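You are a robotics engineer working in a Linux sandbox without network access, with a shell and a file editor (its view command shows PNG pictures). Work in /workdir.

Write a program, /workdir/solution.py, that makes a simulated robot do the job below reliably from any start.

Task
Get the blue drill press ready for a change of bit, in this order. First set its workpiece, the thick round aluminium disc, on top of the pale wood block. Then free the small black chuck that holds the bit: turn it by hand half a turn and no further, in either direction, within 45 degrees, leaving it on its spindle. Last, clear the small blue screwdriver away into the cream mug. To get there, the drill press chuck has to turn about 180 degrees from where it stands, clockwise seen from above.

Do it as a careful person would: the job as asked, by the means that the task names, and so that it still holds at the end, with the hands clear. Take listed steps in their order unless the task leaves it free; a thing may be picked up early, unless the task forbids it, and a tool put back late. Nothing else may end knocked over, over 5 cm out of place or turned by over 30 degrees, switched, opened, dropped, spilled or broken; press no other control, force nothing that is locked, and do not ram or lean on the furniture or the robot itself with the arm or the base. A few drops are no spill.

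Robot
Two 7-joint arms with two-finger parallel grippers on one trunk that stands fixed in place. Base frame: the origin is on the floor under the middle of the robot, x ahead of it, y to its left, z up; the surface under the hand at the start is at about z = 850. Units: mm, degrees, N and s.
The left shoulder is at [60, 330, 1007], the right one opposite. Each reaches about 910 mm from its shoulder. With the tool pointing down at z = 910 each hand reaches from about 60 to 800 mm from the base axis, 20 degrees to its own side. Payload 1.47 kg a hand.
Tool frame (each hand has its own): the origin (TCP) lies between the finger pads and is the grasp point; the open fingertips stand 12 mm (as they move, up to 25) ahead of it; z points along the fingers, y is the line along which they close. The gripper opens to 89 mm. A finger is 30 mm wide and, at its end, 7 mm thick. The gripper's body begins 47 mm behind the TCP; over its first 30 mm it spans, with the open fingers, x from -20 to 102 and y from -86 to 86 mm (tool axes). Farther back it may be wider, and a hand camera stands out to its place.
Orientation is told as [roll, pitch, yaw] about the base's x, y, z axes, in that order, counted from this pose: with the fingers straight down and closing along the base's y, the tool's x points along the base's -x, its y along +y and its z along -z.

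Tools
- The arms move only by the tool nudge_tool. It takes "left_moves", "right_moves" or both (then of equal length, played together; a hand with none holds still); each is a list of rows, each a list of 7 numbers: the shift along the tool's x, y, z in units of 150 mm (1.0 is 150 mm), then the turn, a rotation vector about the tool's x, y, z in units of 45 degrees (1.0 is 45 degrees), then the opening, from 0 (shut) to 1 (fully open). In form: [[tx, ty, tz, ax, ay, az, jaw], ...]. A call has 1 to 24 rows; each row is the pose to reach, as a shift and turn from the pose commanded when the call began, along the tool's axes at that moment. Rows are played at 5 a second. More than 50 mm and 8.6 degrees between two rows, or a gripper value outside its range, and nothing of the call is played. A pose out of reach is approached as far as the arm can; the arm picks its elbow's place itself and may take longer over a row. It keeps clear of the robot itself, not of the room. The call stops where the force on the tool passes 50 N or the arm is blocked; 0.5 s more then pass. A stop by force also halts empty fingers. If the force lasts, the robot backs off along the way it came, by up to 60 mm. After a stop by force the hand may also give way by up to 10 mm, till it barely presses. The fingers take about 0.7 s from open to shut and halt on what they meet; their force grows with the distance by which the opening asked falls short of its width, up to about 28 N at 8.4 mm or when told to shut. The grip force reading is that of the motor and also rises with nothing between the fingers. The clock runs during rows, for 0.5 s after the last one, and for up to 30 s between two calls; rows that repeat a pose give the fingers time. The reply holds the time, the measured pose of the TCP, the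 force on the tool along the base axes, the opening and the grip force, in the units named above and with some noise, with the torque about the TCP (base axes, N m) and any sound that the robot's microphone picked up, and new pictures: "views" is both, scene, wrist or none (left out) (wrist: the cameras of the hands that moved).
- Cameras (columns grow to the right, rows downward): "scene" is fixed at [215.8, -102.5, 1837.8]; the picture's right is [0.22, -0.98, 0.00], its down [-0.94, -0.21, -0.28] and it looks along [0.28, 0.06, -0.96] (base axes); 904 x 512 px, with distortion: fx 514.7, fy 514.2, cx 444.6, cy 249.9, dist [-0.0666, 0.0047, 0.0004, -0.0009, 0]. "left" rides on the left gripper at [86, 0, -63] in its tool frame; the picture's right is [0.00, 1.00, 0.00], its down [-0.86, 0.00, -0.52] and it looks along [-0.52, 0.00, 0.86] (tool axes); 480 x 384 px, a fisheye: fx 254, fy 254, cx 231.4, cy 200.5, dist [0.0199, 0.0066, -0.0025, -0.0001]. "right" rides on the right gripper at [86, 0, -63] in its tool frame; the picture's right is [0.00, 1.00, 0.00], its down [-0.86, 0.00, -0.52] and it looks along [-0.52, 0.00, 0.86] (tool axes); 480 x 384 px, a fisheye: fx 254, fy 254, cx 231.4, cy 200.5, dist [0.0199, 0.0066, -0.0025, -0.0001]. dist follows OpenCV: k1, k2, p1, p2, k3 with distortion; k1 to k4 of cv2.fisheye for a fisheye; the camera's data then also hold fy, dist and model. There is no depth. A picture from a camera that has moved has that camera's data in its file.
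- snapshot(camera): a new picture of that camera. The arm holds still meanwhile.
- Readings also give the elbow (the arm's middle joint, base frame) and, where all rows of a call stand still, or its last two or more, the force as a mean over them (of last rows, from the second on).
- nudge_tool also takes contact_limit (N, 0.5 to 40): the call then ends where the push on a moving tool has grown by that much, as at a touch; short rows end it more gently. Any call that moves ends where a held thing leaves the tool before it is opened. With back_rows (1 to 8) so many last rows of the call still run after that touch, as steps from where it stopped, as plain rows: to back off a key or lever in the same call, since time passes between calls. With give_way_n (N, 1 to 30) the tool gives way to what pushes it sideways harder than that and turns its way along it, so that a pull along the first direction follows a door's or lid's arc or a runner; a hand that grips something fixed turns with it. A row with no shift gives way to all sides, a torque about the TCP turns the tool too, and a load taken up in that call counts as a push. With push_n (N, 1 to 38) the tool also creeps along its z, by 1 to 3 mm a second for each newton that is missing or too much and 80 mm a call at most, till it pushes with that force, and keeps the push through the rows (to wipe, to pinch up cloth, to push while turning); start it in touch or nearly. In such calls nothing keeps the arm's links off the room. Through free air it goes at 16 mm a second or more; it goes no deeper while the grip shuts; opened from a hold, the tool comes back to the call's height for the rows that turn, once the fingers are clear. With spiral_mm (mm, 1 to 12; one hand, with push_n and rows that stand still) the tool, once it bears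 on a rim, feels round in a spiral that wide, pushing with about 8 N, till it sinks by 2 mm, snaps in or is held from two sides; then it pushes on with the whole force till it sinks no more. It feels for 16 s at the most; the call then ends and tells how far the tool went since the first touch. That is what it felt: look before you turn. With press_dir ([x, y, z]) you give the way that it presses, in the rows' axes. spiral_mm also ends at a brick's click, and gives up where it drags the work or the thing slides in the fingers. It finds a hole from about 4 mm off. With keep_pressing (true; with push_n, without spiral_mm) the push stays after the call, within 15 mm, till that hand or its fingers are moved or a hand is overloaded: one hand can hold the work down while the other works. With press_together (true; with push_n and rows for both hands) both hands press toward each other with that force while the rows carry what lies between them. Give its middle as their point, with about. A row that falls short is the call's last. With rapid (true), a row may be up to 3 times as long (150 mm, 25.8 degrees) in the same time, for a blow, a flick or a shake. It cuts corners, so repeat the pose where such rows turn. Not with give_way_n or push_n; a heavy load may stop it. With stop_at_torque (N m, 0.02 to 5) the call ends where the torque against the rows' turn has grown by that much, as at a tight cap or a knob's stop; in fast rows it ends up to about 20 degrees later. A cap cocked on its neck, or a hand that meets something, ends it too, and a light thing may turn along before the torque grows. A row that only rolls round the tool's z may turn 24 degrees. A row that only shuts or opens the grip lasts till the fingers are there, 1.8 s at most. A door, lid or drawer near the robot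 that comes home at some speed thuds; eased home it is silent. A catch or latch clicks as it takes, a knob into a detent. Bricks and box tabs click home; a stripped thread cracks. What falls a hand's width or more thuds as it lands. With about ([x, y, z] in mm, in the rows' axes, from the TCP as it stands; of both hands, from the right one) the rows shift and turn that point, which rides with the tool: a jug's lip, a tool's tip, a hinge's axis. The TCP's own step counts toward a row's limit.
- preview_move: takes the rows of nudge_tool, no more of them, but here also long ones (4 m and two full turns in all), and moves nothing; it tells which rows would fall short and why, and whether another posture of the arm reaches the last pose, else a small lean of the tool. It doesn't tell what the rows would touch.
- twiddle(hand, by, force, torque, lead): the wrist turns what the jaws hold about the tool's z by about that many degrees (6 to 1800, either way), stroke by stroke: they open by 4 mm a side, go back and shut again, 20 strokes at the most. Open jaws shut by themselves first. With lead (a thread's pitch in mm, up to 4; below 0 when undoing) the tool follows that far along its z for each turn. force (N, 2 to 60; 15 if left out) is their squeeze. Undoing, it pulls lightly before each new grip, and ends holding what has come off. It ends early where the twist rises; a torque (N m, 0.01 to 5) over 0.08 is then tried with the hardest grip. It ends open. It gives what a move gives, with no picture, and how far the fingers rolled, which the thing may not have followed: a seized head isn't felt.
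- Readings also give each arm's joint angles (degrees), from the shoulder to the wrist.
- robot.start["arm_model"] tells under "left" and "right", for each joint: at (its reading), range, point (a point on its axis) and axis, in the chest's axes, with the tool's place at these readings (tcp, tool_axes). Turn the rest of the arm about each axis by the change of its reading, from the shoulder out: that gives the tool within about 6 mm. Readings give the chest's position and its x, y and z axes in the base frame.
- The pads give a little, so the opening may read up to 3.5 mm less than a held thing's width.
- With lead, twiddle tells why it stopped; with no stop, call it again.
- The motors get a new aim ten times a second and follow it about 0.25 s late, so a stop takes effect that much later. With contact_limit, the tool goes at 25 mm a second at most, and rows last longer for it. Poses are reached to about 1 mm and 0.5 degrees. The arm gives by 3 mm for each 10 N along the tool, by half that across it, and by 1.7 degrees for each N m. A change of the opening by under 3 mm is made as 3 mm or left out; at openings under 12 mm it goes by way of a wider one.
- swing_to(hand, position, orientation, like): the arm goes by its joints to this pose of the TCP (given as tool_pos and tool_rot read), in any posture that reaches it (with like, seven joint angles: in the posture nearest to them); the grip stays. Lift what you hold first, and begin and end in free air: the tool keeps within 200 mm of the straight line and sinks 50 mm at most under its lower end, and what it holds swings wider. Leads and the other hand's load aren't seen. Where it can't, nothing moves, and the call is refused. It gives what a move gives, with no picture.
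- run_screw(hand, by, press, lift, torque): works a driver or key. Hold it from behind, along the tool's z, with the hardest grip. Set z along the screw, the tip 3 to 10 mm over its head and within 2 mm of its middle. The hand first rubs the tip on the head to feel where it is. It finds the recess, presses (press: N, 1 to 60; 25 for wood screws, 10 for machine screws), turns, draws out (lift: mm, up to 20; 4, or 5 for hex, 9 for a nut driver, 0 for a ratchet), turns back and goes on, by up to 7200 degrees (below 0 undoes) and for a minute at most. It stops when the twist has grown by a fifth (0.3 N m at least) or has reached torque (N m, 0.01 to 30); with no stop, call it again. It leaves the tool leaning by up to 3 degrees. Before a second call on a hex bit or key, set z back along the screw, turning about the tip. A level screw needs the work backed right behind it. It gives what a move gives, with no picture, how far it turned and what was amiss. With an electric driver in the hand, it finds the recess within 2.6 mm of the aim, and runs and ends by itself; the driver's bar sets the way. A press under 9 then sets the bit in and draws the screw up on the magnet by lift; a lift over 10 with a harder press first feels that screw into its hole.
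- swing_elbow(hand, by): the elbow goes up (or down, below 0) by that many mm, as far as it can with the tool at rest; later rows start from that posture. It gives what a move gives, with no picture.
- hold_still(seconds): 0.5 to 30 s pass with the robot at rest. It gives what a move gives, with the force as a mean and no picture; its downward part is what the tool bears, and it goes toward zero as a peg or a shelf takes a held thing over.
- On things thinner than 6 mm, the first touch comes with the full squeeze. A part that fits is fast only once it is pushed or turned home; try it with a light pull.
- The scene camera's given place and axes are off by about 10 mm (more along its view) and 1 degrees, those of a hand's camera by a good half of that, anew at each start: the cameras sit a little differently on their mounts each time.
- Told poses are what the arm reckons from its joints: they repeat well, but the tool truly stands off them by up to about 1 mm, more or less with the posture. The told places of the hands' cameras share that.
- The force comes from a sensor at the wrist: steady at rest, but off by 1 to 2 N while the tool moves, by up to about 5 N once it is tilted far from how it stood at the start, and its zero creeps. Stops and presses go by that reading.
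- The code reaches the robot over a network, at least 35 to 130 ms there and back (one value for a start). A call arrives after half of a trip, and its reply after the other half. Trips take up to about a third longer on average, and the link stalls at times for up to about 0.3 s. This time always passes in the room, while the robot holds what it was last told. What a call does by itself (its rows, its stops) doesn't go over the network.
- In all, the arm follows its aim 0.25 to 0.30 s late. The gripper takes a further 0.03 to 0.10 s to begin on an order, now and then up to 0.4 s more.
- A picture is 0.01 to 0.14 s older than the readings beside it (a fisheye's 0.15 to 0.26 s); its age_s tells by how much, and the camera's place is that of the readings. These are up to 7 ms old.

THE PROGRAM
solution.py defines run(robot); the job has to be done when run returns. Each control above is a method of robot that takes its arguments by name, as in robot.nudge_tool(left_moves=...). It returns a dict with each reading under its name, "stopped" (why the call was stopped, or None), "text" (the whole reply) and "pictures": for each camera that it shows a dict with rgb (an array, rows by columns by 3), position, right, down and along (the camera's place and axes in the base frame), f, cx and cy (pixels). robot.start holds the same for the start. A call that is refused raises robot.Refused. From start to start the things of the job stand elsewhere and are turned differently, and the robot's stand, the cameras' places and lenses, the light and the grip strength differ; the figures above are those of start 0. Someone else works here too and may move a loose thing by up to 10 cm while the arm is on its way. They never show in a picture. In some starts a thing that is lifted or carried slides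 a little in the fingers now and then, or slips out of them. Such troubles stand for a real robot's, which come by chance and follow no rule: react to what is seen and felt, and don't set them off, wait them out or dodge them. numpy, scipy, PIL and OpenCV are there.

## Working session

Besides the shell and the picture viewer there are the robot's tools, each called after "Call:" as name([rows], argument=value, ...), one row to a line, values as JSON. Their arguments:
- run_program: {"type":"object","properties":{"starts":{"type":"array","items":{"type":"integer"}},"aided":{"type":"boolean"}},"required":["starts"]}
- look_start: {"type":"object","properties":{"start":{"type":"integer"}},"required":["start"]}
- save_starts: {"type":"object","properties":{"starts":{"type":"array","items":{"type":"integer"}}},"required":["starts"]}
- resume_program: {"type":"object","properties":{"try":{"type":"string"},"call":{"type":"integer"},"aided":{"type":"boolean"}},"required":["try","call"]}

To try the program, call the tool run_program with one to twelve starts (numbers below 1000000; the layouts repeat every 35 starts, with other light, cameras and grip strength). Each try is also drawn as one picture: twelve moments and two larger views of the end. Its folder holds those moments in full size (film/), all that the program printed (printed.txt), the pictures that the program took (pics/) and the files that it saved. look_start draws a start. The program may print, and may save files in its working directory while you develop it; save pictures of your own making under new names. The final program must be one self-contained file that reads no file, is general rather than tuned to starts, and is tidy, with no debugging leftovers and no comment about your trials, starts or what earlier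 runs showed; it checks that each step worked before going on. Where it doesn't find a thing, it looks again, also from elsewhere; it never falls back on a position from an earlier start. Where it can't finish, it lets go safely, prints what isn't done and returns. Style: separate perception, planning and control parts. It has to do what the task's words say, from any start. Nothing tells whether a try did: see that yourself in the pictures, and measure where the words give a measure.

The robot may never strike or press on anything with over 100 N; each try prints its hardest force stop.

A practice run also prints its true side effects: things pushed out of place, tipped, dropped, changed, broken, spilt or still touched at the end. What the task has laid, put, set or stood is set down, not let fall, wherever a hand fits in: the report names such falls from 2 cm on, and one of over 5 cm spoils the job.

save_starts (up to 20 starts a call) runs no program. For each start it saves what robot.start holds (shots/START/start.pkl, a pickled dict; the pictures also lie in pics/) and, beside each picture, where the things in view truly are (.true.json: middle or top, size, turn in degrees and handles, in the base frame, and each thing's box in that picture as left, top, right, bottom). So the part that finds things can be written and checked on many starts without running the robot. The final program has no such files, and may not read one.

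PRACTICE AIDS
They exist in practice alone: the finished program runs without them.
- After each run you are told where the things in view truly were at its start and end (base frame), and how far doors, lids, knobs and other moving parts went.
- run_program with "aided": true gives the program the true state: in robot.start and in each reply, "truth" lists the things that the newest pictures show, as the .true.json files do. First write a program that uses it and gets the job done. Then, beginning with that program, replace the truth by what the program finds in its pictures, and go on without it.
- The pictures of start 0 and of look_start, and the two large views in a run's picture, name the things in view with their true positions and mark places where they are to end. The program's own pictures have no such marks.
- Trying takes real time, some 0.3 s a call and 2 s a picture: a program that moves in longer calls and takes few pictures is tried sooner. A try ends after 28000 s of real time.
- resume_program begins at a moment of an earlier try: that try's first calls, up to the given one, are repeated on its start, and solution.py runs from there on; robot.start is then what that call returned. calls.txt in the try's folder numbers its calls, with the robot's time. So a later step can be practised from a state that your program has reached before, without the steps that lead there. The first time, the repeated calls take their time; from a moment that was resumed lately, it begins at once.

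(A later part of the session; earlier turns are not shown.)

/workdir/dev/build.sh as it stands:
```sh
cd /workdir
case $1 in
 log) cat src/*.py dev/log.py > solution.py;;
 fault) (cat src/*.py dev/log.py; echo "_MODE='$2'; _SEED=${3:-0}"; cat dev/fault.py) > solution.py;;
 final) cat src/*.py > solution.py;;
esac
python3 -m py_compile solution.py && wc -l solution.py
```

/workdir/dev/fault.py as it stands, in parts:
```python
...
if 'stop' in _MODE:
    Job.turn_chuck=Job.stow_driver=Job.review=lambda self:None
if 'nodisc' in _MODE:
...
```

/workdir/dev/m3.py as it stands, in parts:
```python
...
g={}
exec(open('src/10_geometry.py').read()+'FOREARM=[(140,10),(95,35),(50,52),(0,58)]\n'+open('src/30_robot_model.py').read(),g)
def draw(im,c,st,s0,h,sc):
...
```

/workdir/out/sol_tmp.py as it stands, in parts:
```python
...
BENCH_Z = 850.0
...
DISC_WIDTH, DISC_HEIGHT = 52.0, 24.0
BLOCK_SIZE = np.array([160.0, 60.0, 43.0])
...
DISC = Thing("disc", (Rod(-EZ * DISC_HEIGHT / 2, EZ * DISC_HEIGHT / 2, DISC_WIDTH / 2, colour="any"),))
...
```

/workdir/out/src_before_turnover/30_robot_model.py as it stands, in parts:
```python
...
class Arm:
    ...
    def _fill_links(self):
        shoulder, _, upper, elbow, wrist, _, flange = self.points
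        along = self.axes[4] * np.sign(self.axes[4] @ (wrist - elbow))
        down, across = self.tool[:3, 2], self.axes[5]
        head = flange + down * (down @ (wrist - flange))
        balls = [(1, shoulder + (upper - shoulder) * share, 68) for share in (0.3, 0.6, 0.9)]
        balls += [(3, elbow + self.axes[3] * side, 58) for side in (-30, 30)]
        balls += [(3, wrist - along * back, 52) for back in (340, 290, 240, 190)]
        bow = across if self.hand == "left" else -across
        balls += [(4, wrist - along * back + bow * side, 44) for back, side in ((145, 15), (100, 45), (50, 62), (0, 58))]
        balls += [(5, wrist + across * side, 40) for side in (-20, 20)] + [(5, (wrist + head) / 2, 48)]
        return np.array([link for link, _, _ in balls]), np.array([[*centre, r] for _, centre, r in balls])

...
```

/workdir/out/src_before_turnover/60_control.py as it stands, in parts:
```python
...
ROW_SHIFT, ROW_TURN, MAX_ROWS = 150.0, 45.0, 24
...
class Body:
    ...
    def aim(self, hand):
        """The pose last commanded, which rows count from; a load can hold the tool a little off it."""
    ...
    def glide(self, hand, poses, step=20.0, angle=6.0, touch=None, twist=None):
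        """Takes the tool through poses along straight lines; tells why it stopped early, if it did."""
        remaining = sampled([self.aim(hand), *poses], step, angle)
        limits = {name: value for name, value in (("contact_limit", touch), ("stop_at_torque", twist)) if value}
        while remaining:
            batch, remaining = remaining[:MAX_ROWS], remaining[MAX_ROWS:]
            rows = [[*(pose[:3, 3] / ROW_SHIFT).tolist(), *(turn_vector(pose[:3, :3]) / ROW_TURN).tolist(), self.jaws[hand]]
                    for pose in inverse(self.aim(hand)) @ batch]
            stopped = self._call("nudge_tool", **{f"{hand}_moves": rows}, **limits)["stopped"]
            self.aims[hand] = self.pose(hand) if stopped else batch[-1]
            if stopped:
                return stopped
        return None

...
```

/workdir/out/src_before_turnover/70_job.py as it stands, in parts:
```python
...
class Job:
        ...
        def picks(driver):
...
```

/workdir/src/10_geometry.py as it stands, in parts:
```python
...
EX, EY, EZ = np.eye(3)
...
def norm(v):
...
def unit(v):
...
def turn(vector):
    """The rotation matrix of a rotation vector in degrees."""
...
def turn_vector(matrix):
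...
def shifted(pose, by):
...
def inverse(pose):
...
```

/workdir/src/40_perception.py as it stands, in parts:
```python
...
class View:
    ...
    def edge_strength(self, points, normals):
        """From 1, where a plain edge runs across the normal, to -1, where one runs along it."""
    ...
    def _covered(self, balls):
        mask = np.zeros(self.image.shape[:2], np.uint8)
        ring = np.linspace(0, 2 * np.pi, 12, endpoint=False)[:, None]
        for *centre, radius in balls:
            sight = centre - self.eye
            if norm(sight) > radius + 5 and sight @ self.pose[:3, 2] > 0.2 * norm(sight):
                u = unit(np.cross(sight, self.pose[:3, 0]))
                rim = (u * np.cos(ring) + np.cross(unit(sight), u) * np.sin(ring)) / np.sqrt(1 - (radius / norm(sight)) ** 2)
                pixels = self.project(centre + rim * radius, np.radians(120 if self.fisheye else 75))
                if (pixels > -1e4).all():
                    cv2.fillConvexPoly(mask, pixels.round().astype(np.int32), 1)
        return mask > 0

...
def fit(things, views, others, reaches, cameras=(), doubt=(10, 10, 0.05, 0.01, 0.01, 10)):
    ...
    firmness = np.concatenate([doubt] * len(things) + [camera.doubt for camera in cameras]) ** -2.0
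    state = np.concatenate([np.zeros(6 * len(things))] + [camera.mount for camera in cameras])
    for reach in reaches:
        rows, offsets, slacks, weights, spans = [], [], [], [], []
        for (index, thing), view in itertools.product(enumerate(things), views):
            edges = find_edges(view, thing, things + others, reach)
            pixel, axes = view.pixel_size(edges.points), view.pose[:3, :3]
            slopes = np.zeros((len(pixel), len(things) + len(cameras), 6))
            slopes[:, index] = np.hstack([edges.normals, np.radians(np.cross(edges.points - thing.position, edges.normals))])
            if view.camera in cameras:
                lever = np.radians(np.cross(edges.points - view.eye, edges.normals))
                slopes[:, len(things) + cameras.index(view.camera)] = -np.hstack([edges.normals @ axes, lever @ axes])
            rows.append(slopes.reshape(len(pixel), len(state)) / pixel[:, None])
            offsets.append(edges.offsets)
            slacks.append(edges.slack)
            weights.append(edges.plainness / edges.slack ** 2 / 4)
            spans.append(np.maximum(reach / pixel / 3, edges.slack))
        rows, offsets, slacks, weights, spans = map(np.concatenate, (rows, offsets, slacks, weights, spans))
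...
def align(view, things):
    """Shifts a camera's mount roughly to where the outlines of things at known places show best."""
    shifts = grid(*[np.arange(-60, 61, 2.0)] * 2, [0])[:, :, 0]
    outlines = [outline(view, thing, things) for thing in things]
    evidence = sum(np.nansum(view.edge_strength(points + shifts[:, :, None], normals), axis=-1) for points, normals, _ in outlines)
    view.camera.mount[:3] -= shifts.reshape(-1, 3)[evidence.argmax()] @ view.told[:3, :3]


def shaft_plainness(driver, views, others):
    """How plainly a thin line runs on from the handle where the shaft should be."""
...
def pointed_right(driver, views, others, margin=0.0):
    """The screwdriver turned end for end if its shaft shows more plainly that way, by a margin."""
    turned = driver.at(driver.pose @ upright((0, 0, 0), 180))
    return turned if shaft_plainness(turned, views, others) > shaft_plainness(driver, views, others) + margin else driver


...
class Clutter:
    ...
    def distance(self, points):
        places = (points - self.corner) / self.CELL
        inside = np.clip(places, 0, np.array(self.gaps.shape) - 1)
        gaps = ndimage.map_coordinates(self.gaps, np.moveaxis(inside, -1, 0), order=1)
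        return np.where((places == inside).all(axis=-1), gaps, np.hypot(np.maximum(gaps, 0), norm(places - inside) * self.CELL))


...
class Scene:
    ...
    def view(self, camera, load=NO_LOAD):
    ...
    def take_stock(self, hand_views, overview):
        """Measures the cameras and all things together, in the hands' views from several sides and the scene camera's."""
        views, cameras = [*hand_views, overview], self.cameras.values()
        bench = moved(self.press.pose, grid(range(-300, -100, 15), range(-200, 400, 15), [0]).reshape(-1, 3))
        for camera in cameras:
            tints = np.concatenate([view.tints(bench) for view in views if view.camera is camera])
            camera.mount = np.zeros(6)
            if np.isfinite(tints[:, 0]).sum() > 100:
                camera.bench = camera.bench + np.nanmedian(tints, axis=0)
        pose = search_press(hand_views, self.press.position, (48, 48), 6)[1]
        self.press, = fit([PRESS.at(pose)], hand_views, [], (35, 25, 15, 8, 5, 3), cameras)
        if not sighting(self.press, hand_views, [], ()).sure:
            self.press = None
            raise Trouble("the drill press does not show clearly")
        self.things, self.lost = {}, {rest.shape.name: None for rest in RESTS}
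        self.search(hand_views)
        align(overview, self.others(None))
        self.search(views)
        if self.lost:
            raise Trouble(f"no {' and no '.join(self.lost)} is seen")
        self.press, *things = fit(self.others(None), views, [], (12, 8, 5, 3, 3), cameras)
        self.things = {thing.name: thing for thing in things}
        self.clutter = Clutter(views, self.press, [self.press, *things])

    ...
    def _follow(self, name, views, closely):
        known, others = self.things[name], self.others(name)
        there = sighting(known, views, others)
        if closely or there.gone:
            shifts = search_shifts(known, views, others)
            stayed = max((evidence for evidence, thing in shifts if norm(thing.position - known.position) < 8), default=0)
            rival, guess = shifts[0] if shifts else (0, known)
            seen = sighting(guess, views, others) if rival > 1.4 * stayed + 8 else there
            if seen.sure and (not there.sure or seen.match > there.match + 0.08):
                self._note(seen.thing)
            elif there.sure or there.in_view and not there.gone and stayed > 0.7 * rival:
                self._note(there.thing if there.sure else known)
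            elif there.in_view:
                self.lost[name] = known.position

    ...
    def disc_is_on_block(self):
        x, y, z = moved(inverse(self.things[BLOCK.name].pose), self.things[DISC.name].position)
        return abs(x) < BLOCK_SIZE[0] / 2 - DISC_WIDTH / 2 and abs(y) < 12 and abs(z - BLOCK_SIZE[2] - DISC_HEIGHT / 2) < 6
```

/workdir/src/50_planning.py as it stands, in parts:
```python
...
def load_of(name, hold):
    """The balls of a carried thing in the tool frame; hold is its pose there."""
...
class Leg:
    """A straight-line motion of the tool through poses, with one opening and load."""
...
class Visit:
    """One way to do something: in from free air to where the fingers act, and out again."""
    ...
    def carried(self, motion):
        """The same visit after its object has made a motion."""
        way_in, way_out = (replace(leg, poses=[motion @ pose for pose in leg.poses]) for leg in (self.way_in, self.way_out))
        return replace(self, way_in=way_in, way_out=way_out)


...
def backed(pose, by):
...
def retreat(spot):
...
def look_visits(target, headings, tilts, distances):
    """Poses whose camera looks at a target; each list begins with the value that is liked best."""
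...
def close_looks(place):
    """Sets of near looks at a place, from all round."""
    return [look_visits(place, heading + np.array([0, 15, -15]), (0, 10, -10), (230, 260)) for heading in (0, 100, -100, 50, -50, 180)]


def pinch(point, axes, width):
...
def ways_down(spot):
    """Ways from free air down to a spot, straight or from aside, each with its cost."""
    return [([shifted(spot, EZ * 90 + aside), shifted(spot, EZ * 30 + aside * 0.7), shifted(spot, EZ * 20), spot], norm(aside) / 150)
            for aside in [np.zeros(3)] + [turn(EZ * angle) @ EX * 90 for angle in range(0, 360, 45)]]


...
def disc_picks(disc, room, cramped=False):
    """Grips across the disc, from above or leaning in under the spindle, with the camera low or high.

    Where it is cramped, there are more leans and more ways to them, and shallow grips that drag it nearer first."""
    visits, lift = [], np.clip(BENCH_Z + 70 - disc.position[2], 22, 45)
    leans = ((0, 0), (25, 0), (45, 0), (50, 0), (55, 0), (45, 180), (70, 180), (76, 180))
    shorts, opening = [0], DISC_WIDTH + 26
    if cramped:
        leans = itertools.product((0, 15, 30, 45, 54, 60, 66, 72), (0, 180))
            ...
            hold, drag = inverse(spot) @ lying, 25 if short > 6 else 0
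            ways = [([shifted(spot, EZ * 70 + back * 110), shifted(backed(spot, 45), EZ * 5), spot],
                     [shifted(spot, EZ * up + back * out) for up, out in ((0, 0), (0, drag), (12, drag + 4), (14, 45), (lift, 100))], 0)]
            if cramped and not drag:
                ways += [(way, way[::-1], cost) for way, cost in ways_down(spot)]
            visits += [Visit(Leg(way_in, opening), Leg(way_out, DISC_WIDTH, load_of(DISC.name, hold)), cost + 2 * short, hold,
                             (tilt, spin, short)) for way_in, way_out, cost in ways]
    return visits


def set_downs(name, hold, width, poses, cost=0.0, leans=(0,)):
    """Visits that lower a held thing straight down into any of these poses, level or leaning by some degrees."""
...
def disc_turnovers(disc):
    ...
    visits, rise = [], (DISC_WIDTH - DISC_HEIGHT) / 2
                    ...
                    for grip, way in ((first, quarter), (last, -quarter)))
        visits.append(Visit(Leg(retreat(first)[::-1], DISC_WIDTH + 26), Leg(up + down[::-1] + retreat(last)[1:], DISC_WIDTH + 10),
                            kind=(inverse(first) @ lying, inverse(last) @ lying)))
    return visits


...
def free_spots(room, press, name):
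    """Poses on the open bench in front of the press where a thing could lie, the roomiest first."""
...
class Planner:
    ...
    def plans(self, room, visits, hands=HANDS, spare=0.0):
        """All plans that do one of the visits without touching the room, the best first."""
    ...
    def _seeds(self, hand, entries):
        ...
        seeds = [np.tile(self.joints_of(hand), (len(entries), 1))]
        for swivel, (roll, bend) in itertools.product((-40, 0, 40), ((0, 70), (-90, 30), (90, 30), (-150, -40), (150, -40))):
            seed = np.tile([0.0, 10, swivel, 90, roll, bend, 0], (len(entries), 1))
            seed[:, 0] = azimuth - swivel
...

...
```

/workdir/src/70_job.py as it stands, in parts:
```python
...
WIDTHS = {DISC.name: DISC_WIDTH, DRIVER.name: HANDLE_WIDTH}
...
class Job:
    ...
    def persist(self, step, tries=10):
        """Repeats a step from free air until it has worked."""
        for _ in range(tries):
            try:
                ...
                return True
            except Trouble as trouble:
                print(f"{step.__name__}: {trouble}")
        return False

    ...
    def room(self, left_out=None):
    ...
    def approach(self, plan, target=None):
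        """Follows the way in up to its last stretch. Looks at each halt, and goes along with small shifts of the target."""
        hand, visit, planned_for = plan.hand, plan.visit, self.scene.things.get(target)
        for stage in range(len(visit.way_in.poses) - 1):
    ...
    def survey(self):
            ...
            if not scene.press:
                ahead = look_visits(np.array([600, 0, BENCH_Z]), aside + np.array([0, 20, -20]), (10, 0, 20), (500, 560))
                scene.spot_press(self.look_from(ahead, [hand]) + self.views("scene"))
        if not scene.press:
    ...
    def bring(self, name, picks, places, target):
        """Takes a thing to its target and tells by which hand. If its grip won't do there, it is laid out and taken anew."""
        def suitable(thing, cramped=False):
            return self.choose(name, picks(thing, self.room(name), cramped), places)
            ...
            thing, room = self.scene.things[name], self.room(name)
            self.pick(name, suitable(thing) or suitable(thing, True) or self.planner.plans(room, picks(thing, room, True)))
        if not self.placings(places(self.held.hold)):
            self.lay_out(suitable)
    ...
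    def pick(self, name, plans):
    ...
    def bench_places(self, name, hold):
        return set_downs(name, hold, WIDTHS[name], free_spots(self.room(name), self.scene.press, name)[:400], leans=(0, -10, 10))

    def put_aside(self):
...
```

```bash
cd /workdir && python3 - <<'EOF'
def sub(p, pairs):
    s=open(p).read()
    for a,b in pairs:
        assert s.count(a)==1,(p,a,s.count(a))
        s=s.replace(a,b)
    open(p,'w').write(s)
sub('src/30_robot_model.py',[
('''        balls += [(4, wrist - along * back + bow * side, 44) for back, side in ((145, 15), (100, 45), (50, 62), (0, 58))]
''','''        balls += [(4, wrist - along * back + bow * side, 44)
                  for back, side in ((145, 15), (100, 45), (50, 62), (0, 58))]
''')])
sub('src/40_perception.py',[
('''                rim = (u * np.cos(ring) + np.cross(unit(sight), u) * np.sin(ring)) / np.sqrt(1 - (radius / norm(sight)) ** 2)
''','''                rim = u * np.cos(ring) + np.cross(unit(sight), u) * np.sin(ring)
                rim /= np.sqrt(1 - (radius / norm(sight)) ** 2)
'''),
('''            slopes[:, index] = np.hstack([edges.normals, np.radians(np.cross(edges.points - thing.position, edges.normals))])
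''','''            lever = np.radians(np.cross(edges.points - thing.position, edges.normals))
            slopes[:, index] = np.hstack([edges.normals, lever])
'''),
('''    evidence = sum(np.nansum(view.edge_strength(points + shifts[:, :, None], normals), axis=-1) for points, normals, _ in outlines)
''','''    evidence = sum(np.nansum(view.edge_strength(points + shifts[:, :, None], normals), axis=-1)
                   for points, normals, _ in outlines)
'''),
('''    return turned if shaft_plainness(turned, views, others) > shaft_plainness(driver, views, others) + margin else driver
''','''    gain = shaft_plainness(turned, views, others) - shaft_plainness(driver, views, others)
    return turned if gain > margin else driver
'''),
('''        return np.where((places == inside).all(axis=-1), gaps, np.hypot(np.maximum(gaps, 0), norm(places - inside) * self.CELL))
''','''        beyond = norm(places - inside) * self.CELL
        return np.where(beyond > 0, np.hypot(np.maximum(gaps, 0), beyond), gaps)
'''),
('''        """Measures the cameras and all things together, in the hands' views from several sides and the scene camera's."""
''','''        """Measures the cameras and all things together, from the hands' views and the scene camera's."""
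'''),
('''            stayed = max((evidence for evidence, thing in shifts if norm(thing.position - known.position) < 8), default=0)
''','''            stayed = max((evidence for evidence, thing in shifts if norm(thing.position - known.position) < 8),
                         default=0)
'''),
('''        return abs(x) < BLOCK_SIZE[0] / 2 - DISC_WIDTH / 2 and abs(y) < 12 and abs(z - BLOCK_SIZE[2] - DISC_HEIGHT / 2) < 6
''','''        underside = z - DISC_HEIGHT / 2
        return abs(x) < (BLOCK_SIZE[0] - DISC_WIDTH) / 2 and abs(y) < 12 and abs(underside - BLOCK_SIZE[2]) < 6
'''),
])
sub('src/50_planning.py',[
('''        way_in, way_out = (replace(leg, poses=[motion @ pose for pose in leg.poses]) for leg in (self.way_in, self.way_out))
''','''        way_in, way_out = (replace(leg, poses=[motion @ pose for pose in leg.poses])
                           for leg in (self.way_in, self.way_out))
'''),
('''    return [look_visits(place, heading + np.array([0, 15, -15]), (0, 10, -10), (230, 260)) for heading in (0, 100, -100, 50, -50, 180)]
''','''    return [look_visits(place, heading + np.array([0, 15, -15]), (0, 10, -10), (230, 260))
            for heading in (0, 100, -100, 50, -50, 180)]
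'''),
('''    return [([shifted(spot, EZ * 90 + aside), shifted(spot, EZ * 30 + aside * 0.7), shifted(spot, EZ * 20), spot], norm(aside) / 150)
            for aside in [np.zeros(3)] + [turn(EZ * angle) @ EX * 90 for angle in range(0, 360, 45)]]
''','''    asides = [np.zeros(3)] + [turn(EZ * angle) @ EX * 90 for angle in range(0, 360, 45)]
    return [([shifted(spot, EZ * 90 + aside), shifted(spot, EZ * 30 + aside * 0.7), shifted(spot, EZ * 20), spot],
             norm(aside) / 150) for aside in asides]
'''),
('''            ways = [([shifted(spot, EZ * 70 + back * 110), shifted(backed(spot, 45), EZ * 5), spot],
                     [shifted(spot, EZ * up + back * out) for up, out in ((0, 0), (0, drag), (12, drag + 4), (14, 45), (lift, 100))], 0)]
''','''            stages = ((0, 0), (0, drag), (12, drag + 4), (14, 45), (lift, 100))
            ways = [([shifted(spot, EZ * 70 + back * 110), shifted(backed(spot, 45), EZ * 5), spot],
                     [shifted(spot, EZ * up + back * out) for up, out in stages], 0)]
'''),
('''            visits += [Visit(Leg(way_in, opening), Leg(way_out, DISC_WIDTH, load_of(DISC.name, hold)), cost + 2 * short, hold,
                             (tilt, spin, short)) for way_in, way_out, cost in ways]
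''','''            visits += [Visit(Leg(way_in, opening), Leg(way_out, DISC_WIDTH, load_of(DISC.name, hold)),
                             cost + 2 * short, hold, (tilt, spin, short)) for way_in, way_out, cost in ways]
'''),
('''        visits.append(Visit(Leg(retreat(first)[::-1], DISC_WIDTH + 26), Leg(up + down[::-1] + retreat(last)[1:], DISC_WIDTH + 10),
                            kind=(inverse(first) @ lying, inverse(last) @ lying)))
''','''        way_in = Leg(retreat(first)[::-1], DISC_WIDTH + 26)
        way_out = Leg(up + down[::-1] + retreat(last)[1:], DISC_WIDTH + 10)
        visits.append(Visit(way_in, way_out, kind=(inverse(first) @ lying, inverse(last) @ lying)))
'''),
('''        for swivel, (roll, bend) in itertools.product((-40, 0, 40), ((0, 70), (-90, 30), (90, 30), (-150, -40), (150, -40))):
''','''        wrists = ((0, 70), (-90, 30), (90, 30), (-150, -40), (150, -40))
        for swivel, (roll, bend) in itertools.product((-40, 0, 40), wrists):
'''),
])
sub('src/60_control.py',[
('''            rows = [[*(pose[:3, 3] / ROW_SHIFT).tolist(), *(turn_vector(pose[:3, :3]) / ROW_TURN).tolist(), self.jaws[hand]]
                    for pose in inverse(self.aim(hand)) @ batch]
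''','''            rows = [np.r_[pose[:3, 3] / ROW_SHIFT, turn_vector(pose[:3, :3]) / ROW_TURN, self.jaws[hand]].tolist()
                    for pose in inverse(self.aim(hand)) @ batch]
''')])
sub('src/70_job.py',[
('''        """Follows the way in up to its last stretch. Looks at each halt, and goes along with small shifts of the target."""
''','''        """Follows the way in up to its last stretch, looking at each halt and following small shifts of the target."""
'''),
('''                ahead = look_visits(np.array([600, 0, BENCH_Z]), aside + np.array([0, 20, -20]), (10, 0, 20), (500, 560))
''','''                headings = aside + np.array([0, 20, -20])
                ahead = look_visits(np.array([600, 0, BENCH_Z]), headings, (10, 0, 20), (500, 560))
'''),
('''        """Takes a thing to its target and tells by which hand. If its grip won't do there, it is laid out and taken anew."""
''','''        """Takes a thing to its target and tells by which hand; changes the grip on the bench if it won't do there."""
'''),
('''            self.pick(name, suitable(thing) or suitable(thing, True) or self.planner.plans(room, picks(thing, room, True)))
''','''            plans = suitable(thing) or suitable(thing, True) or self.planner.plans(room, picks(thing, room, True))
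            self.pick(name, plans)
'''),
('''        return set_downs(name, hold, WIDTHS[name], free_spots(self.room(name), self.scene.press, name)[:400], leans=(0, -10, 10))
''','''        spots = free_spots(self.room(name), self.scene.press, name)[:400]
        return set_downs(name, hold, WIDTHS[name], spots, leans=(0, -10, 10))
'''),
])
s=open('dev/fault.py').read().replace("Job.review=lambda","Job.review_disc=Job.review_driver=lambda"); open('dev/fault.py','w').write(s)
EOF
awk 'length>120{print FILENAME":"FNR": "length}' src/*.py; bash dev/build.sh fault "drop_disc stop" 5
```

```text
2135 solution.py
```

Call:
run_program(starts=[19,31,34])

```text
start 19: the program ran to its end; ended at 208 s after 134 calls; force stops 0; side effects: none; picture: runs/029_start19/film.png
truly, at the start (base frame, mm): aluminium paperweight middle [640.0, -130.0, 897.0], turned 90.0 degrees; wood block middle [434.0, -326.0, 871.0], turned 71.0 degrees; drill press chuck middle [640.0, -130.0, 1002.0], turned to 0.0 degrees (shut 0.0, open 360.0); trimmer screwdriver middle [455.0, -160.0, 856.0], turned -146.0 degrees; mug middle [501.0, 274.0, 897.0], turned 152.0 degrees; drill press power switch middle [589.0, -130.0, 1142.0], turned to -24.0 degrees (shut -24.0, open 24.0); drill press feed handle middle [602.0, -159.0, 1060.0], slid to -0.0 (shut 0.0, open 52.0); pliers middle [357.0, 232.0, 858.0], turned 95.0 degrees; jack adapter middle [529.0, 95.0, 854.0], turned 127.0 degrees; wire offcut middle [401.0, 331.0, 852.0], turned -105.0 degrees
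truly, at the end (base frame, mm): aluminium paperweight middle [442.0, -329.0, 905.0], turned -94.0 degrees; wood block middle [434.0, -326.0, 871.0], turned 71.0 degrees; drill press chuck middle [640.0, -130.0, 1002.0], turned to 0.0 degrees (shut 0.0, open 360.0); trimmer screwdriver middle [453.0, -159.0, 856.0], turned -154.0 degrees; mug middle [501.0, 274.0, 897.0], turned 152.0 degrees
truly, parts that move: drill press chuck turns from 0 (shut) to 360 (open) degrees: 0 at the start, 0 to 0 on the way, 0 at the end; drill press power switch turns from -24 (shut) to 24 (open) degrees: -24 at the start, -24 to -24 on the way, -24 at the end; drill press feed handle slides from 0 (shut) to 52 (open) mm: -0 at the start, -0 to -0 on the way, -0 at the end; soldering station heat knob turns from 65 (shut) to 205 (open) degrees: 65 at the start, 65 to 65 on the way, 65 at the end; hot air stand heat knob turns from 65 (shut) to 205 (open) degrees: 65 at the start, 65 to 65 on the way, 65 at the end; hot air stand power switch turns from -24 (shut) to 24 (open) degrees: -24 at the start, -24 to -24 on the way, -24 at the end
  FAULT drop disc 69 [-192.  -96.   91.]
move_disc: the disc slipped out
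  found 90 disc [ 420. -201.  876.]
  gleam 0.64
Done.
calls 134 cpu 25 turned 0

start 31: the program ran to its end; ended at 243 s after 154 calls; force stops 0; side effects: none; picture: runs/029_start31/film.png
truly, at the start (base frame, mm): aluminium paperweight middle [740.0, 20.0, 897.0], turned 90.0 degrees; wood block middle [510.0, -171.0, 871.0], turned 62.0 degrees; drill press chuck middle [740.0, 20.0, 1002.0], turned to 0.0 degrees (shut 0.0, open 360.0); trimmer screwdriver middle [468.0, -30.0, 856.0], turned -25.0 degrees; mug middle [728.0, 201.0, 897.0], turned -3.0 degrees; drill press power switch middle [688.0, 20.0, 1142.0], turned to -24.0 degrees (shut -24.0, open 24.0); drill press feed handle middle [702.0, -10.0, 1060.0], slid to -0.0 (shut 0.0, open 52.0); pliers middle [458.0, 382.0, 858.0], turned 95.0 degrees; jack adapter middle [629.0, 245.0, 854.0], turned 127.0 degrees
truly, at the end (base frame, mm): aluminium paperweight middle [511.0, -167.0, 905.0], turned 105.0 degrees; wood block middle [510.0, -171.0, 871.0], turned 62.0 degrees; drill press chuck middle [740.0, 20.0, 1002.0], turned to 0.0 degrees (shut 0.0, open 360.0); trimmer screwdriver middle [468.0, -30.0, 856.0], turned -25.0 degrees; mug middle [728.0, 201.0, 897.0], turned -3.0 degrees
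truly, parts that move: drill press chuck turns from 0 (shut) to 360 (open) degrees: 0 at the start, 0 to 0 on the way, 0 at the end; drill press power switch turns from -24 (shut) to 24 (open) degrees: -24 at the start, -24 to -24 on the way, -24 at the end; drill press feed handle slides from 0 (shut) to 52 (open) mm: -0 at the start, -0 to -0 on the way, -0 at the end; hot air stand heat knob turns from 65 (shut) to 205 (open) degrees: 65 at the start, 65 to 65 on the way, 65 at the end; hot air stand power switch turns from -24 (shut) to 24 (open) degrees: -24 at the start, -24 to -24 on the way, -24 at the end
  FAULT drop disc 63 [-73.  27.  66.]
move_disc: the disc slipped out
  found 77 disc [593.  50. 862.]
  gleam 0.03
  gleam 0.01
  gleam 0.02
  gleam 0.64
Done.
calls 154 cpu 31 turned 0

start 34: the program ran to its end; ended at 264 s after 165 calls; force stops 0; side effects: none; picture: runs/029_start34/film.png
truly, at the start (base frame, mm): aluminium paperweight middle [890.0, -30.0, 897.0], turned 90.0 degrees; wood block middle [585.0, -144.0, 871.0], turned 52.0 degrees; drill press chuck middle [890.0, -30.0, 1002.0], turned to 0.0 degrees (shut 0.0, open 360.0); trimmer screwdriver middle [605.0, 166.0, 856.0], turned -105.0 degrees; mug middle [817.0, 102.0, 897.0], turned -166.0 degrees
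truly, at the end (base frame, mm): aluminium paperweight middle [585.0, -144.0, 905.0], turned -155.0 degrees; wood block middle [585.0, -144.0, 871.0], turned 52.0 degrees; drill press chuck middle [890.0, -30.0, 1002.0], turned to 0.0 degrees (shut 0.0, open 360.0); trimmer screwdriver middle [605.0, 166.0, 856.0], turned -105.0 degrees; mug middle [817.0, 102.0, 897.0], turned -166.0 degrees
truly, parts that move: drill press chuck turns from 0 (shut) to 360 (open) degrees: 0 at the start, 0 to 0 on the way, 0 at the end; drill press power switch turns from -24 (shut) to 24 (open) degrees: -24 at the start, -24 to -24 on the way, -24 at the end; drill press feed handle slides from 0 (shut) to 52 (open) mm: -0 at the start, -0 to -0 on the way, -0 at the end; hot air stand heat knob turns from 65 (shut) to 205 (open) degrees: 65 at the start, 65 to 65 on the way, 65 at the end; hot air stand power switch turns from -24 (shut) to 24 (open) degrees: -24 at the start, -24 to -24 on the way, -24 at the end; top pedestal drawer slides from 0 (shut) to 455 (open) mm: 0 at the start, 0 to 0 on the way, 0 at the end
  FAULT drop disc 74 [-266.  -44.   72.]
move_disc: the disc slipped out
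  found 78 disc [666. -17. 862.]
  gleam 0.04
  gleam 0.01
  gleam 0.02
  gleam 0.72
Done.
calls 165 cpu 28 turned 0
```

```bash
cd /workdir && python3 - <<'EOF'
p='src/70_job.py'; s=open(p).read()
a='''        """Repeats a step from free air until it has worked."""
'''
b='''        """Repeats a step from free air until it has worked. A calculation that fails spoils one try, like a trouble."""
'''
assert a in s; s=s.replace(a,b)
a='''            except Trouble as trouble:
                print(f"{step.__name__}: {trouble}")
'''
b='''            except (Trouble, ArithmeticError, LookupError, ValueError) as trouble:
                print(f"{step.__name__}: {trouble}")
'''
assert a in s; s=s.replace(a,b)
open(p,'w').write(s)
EOF
awk 'length>120{print FILENAME":"FNR": "length}' src/*.py; bash dev/build.sh log
```

```text
2069 solution.py
```

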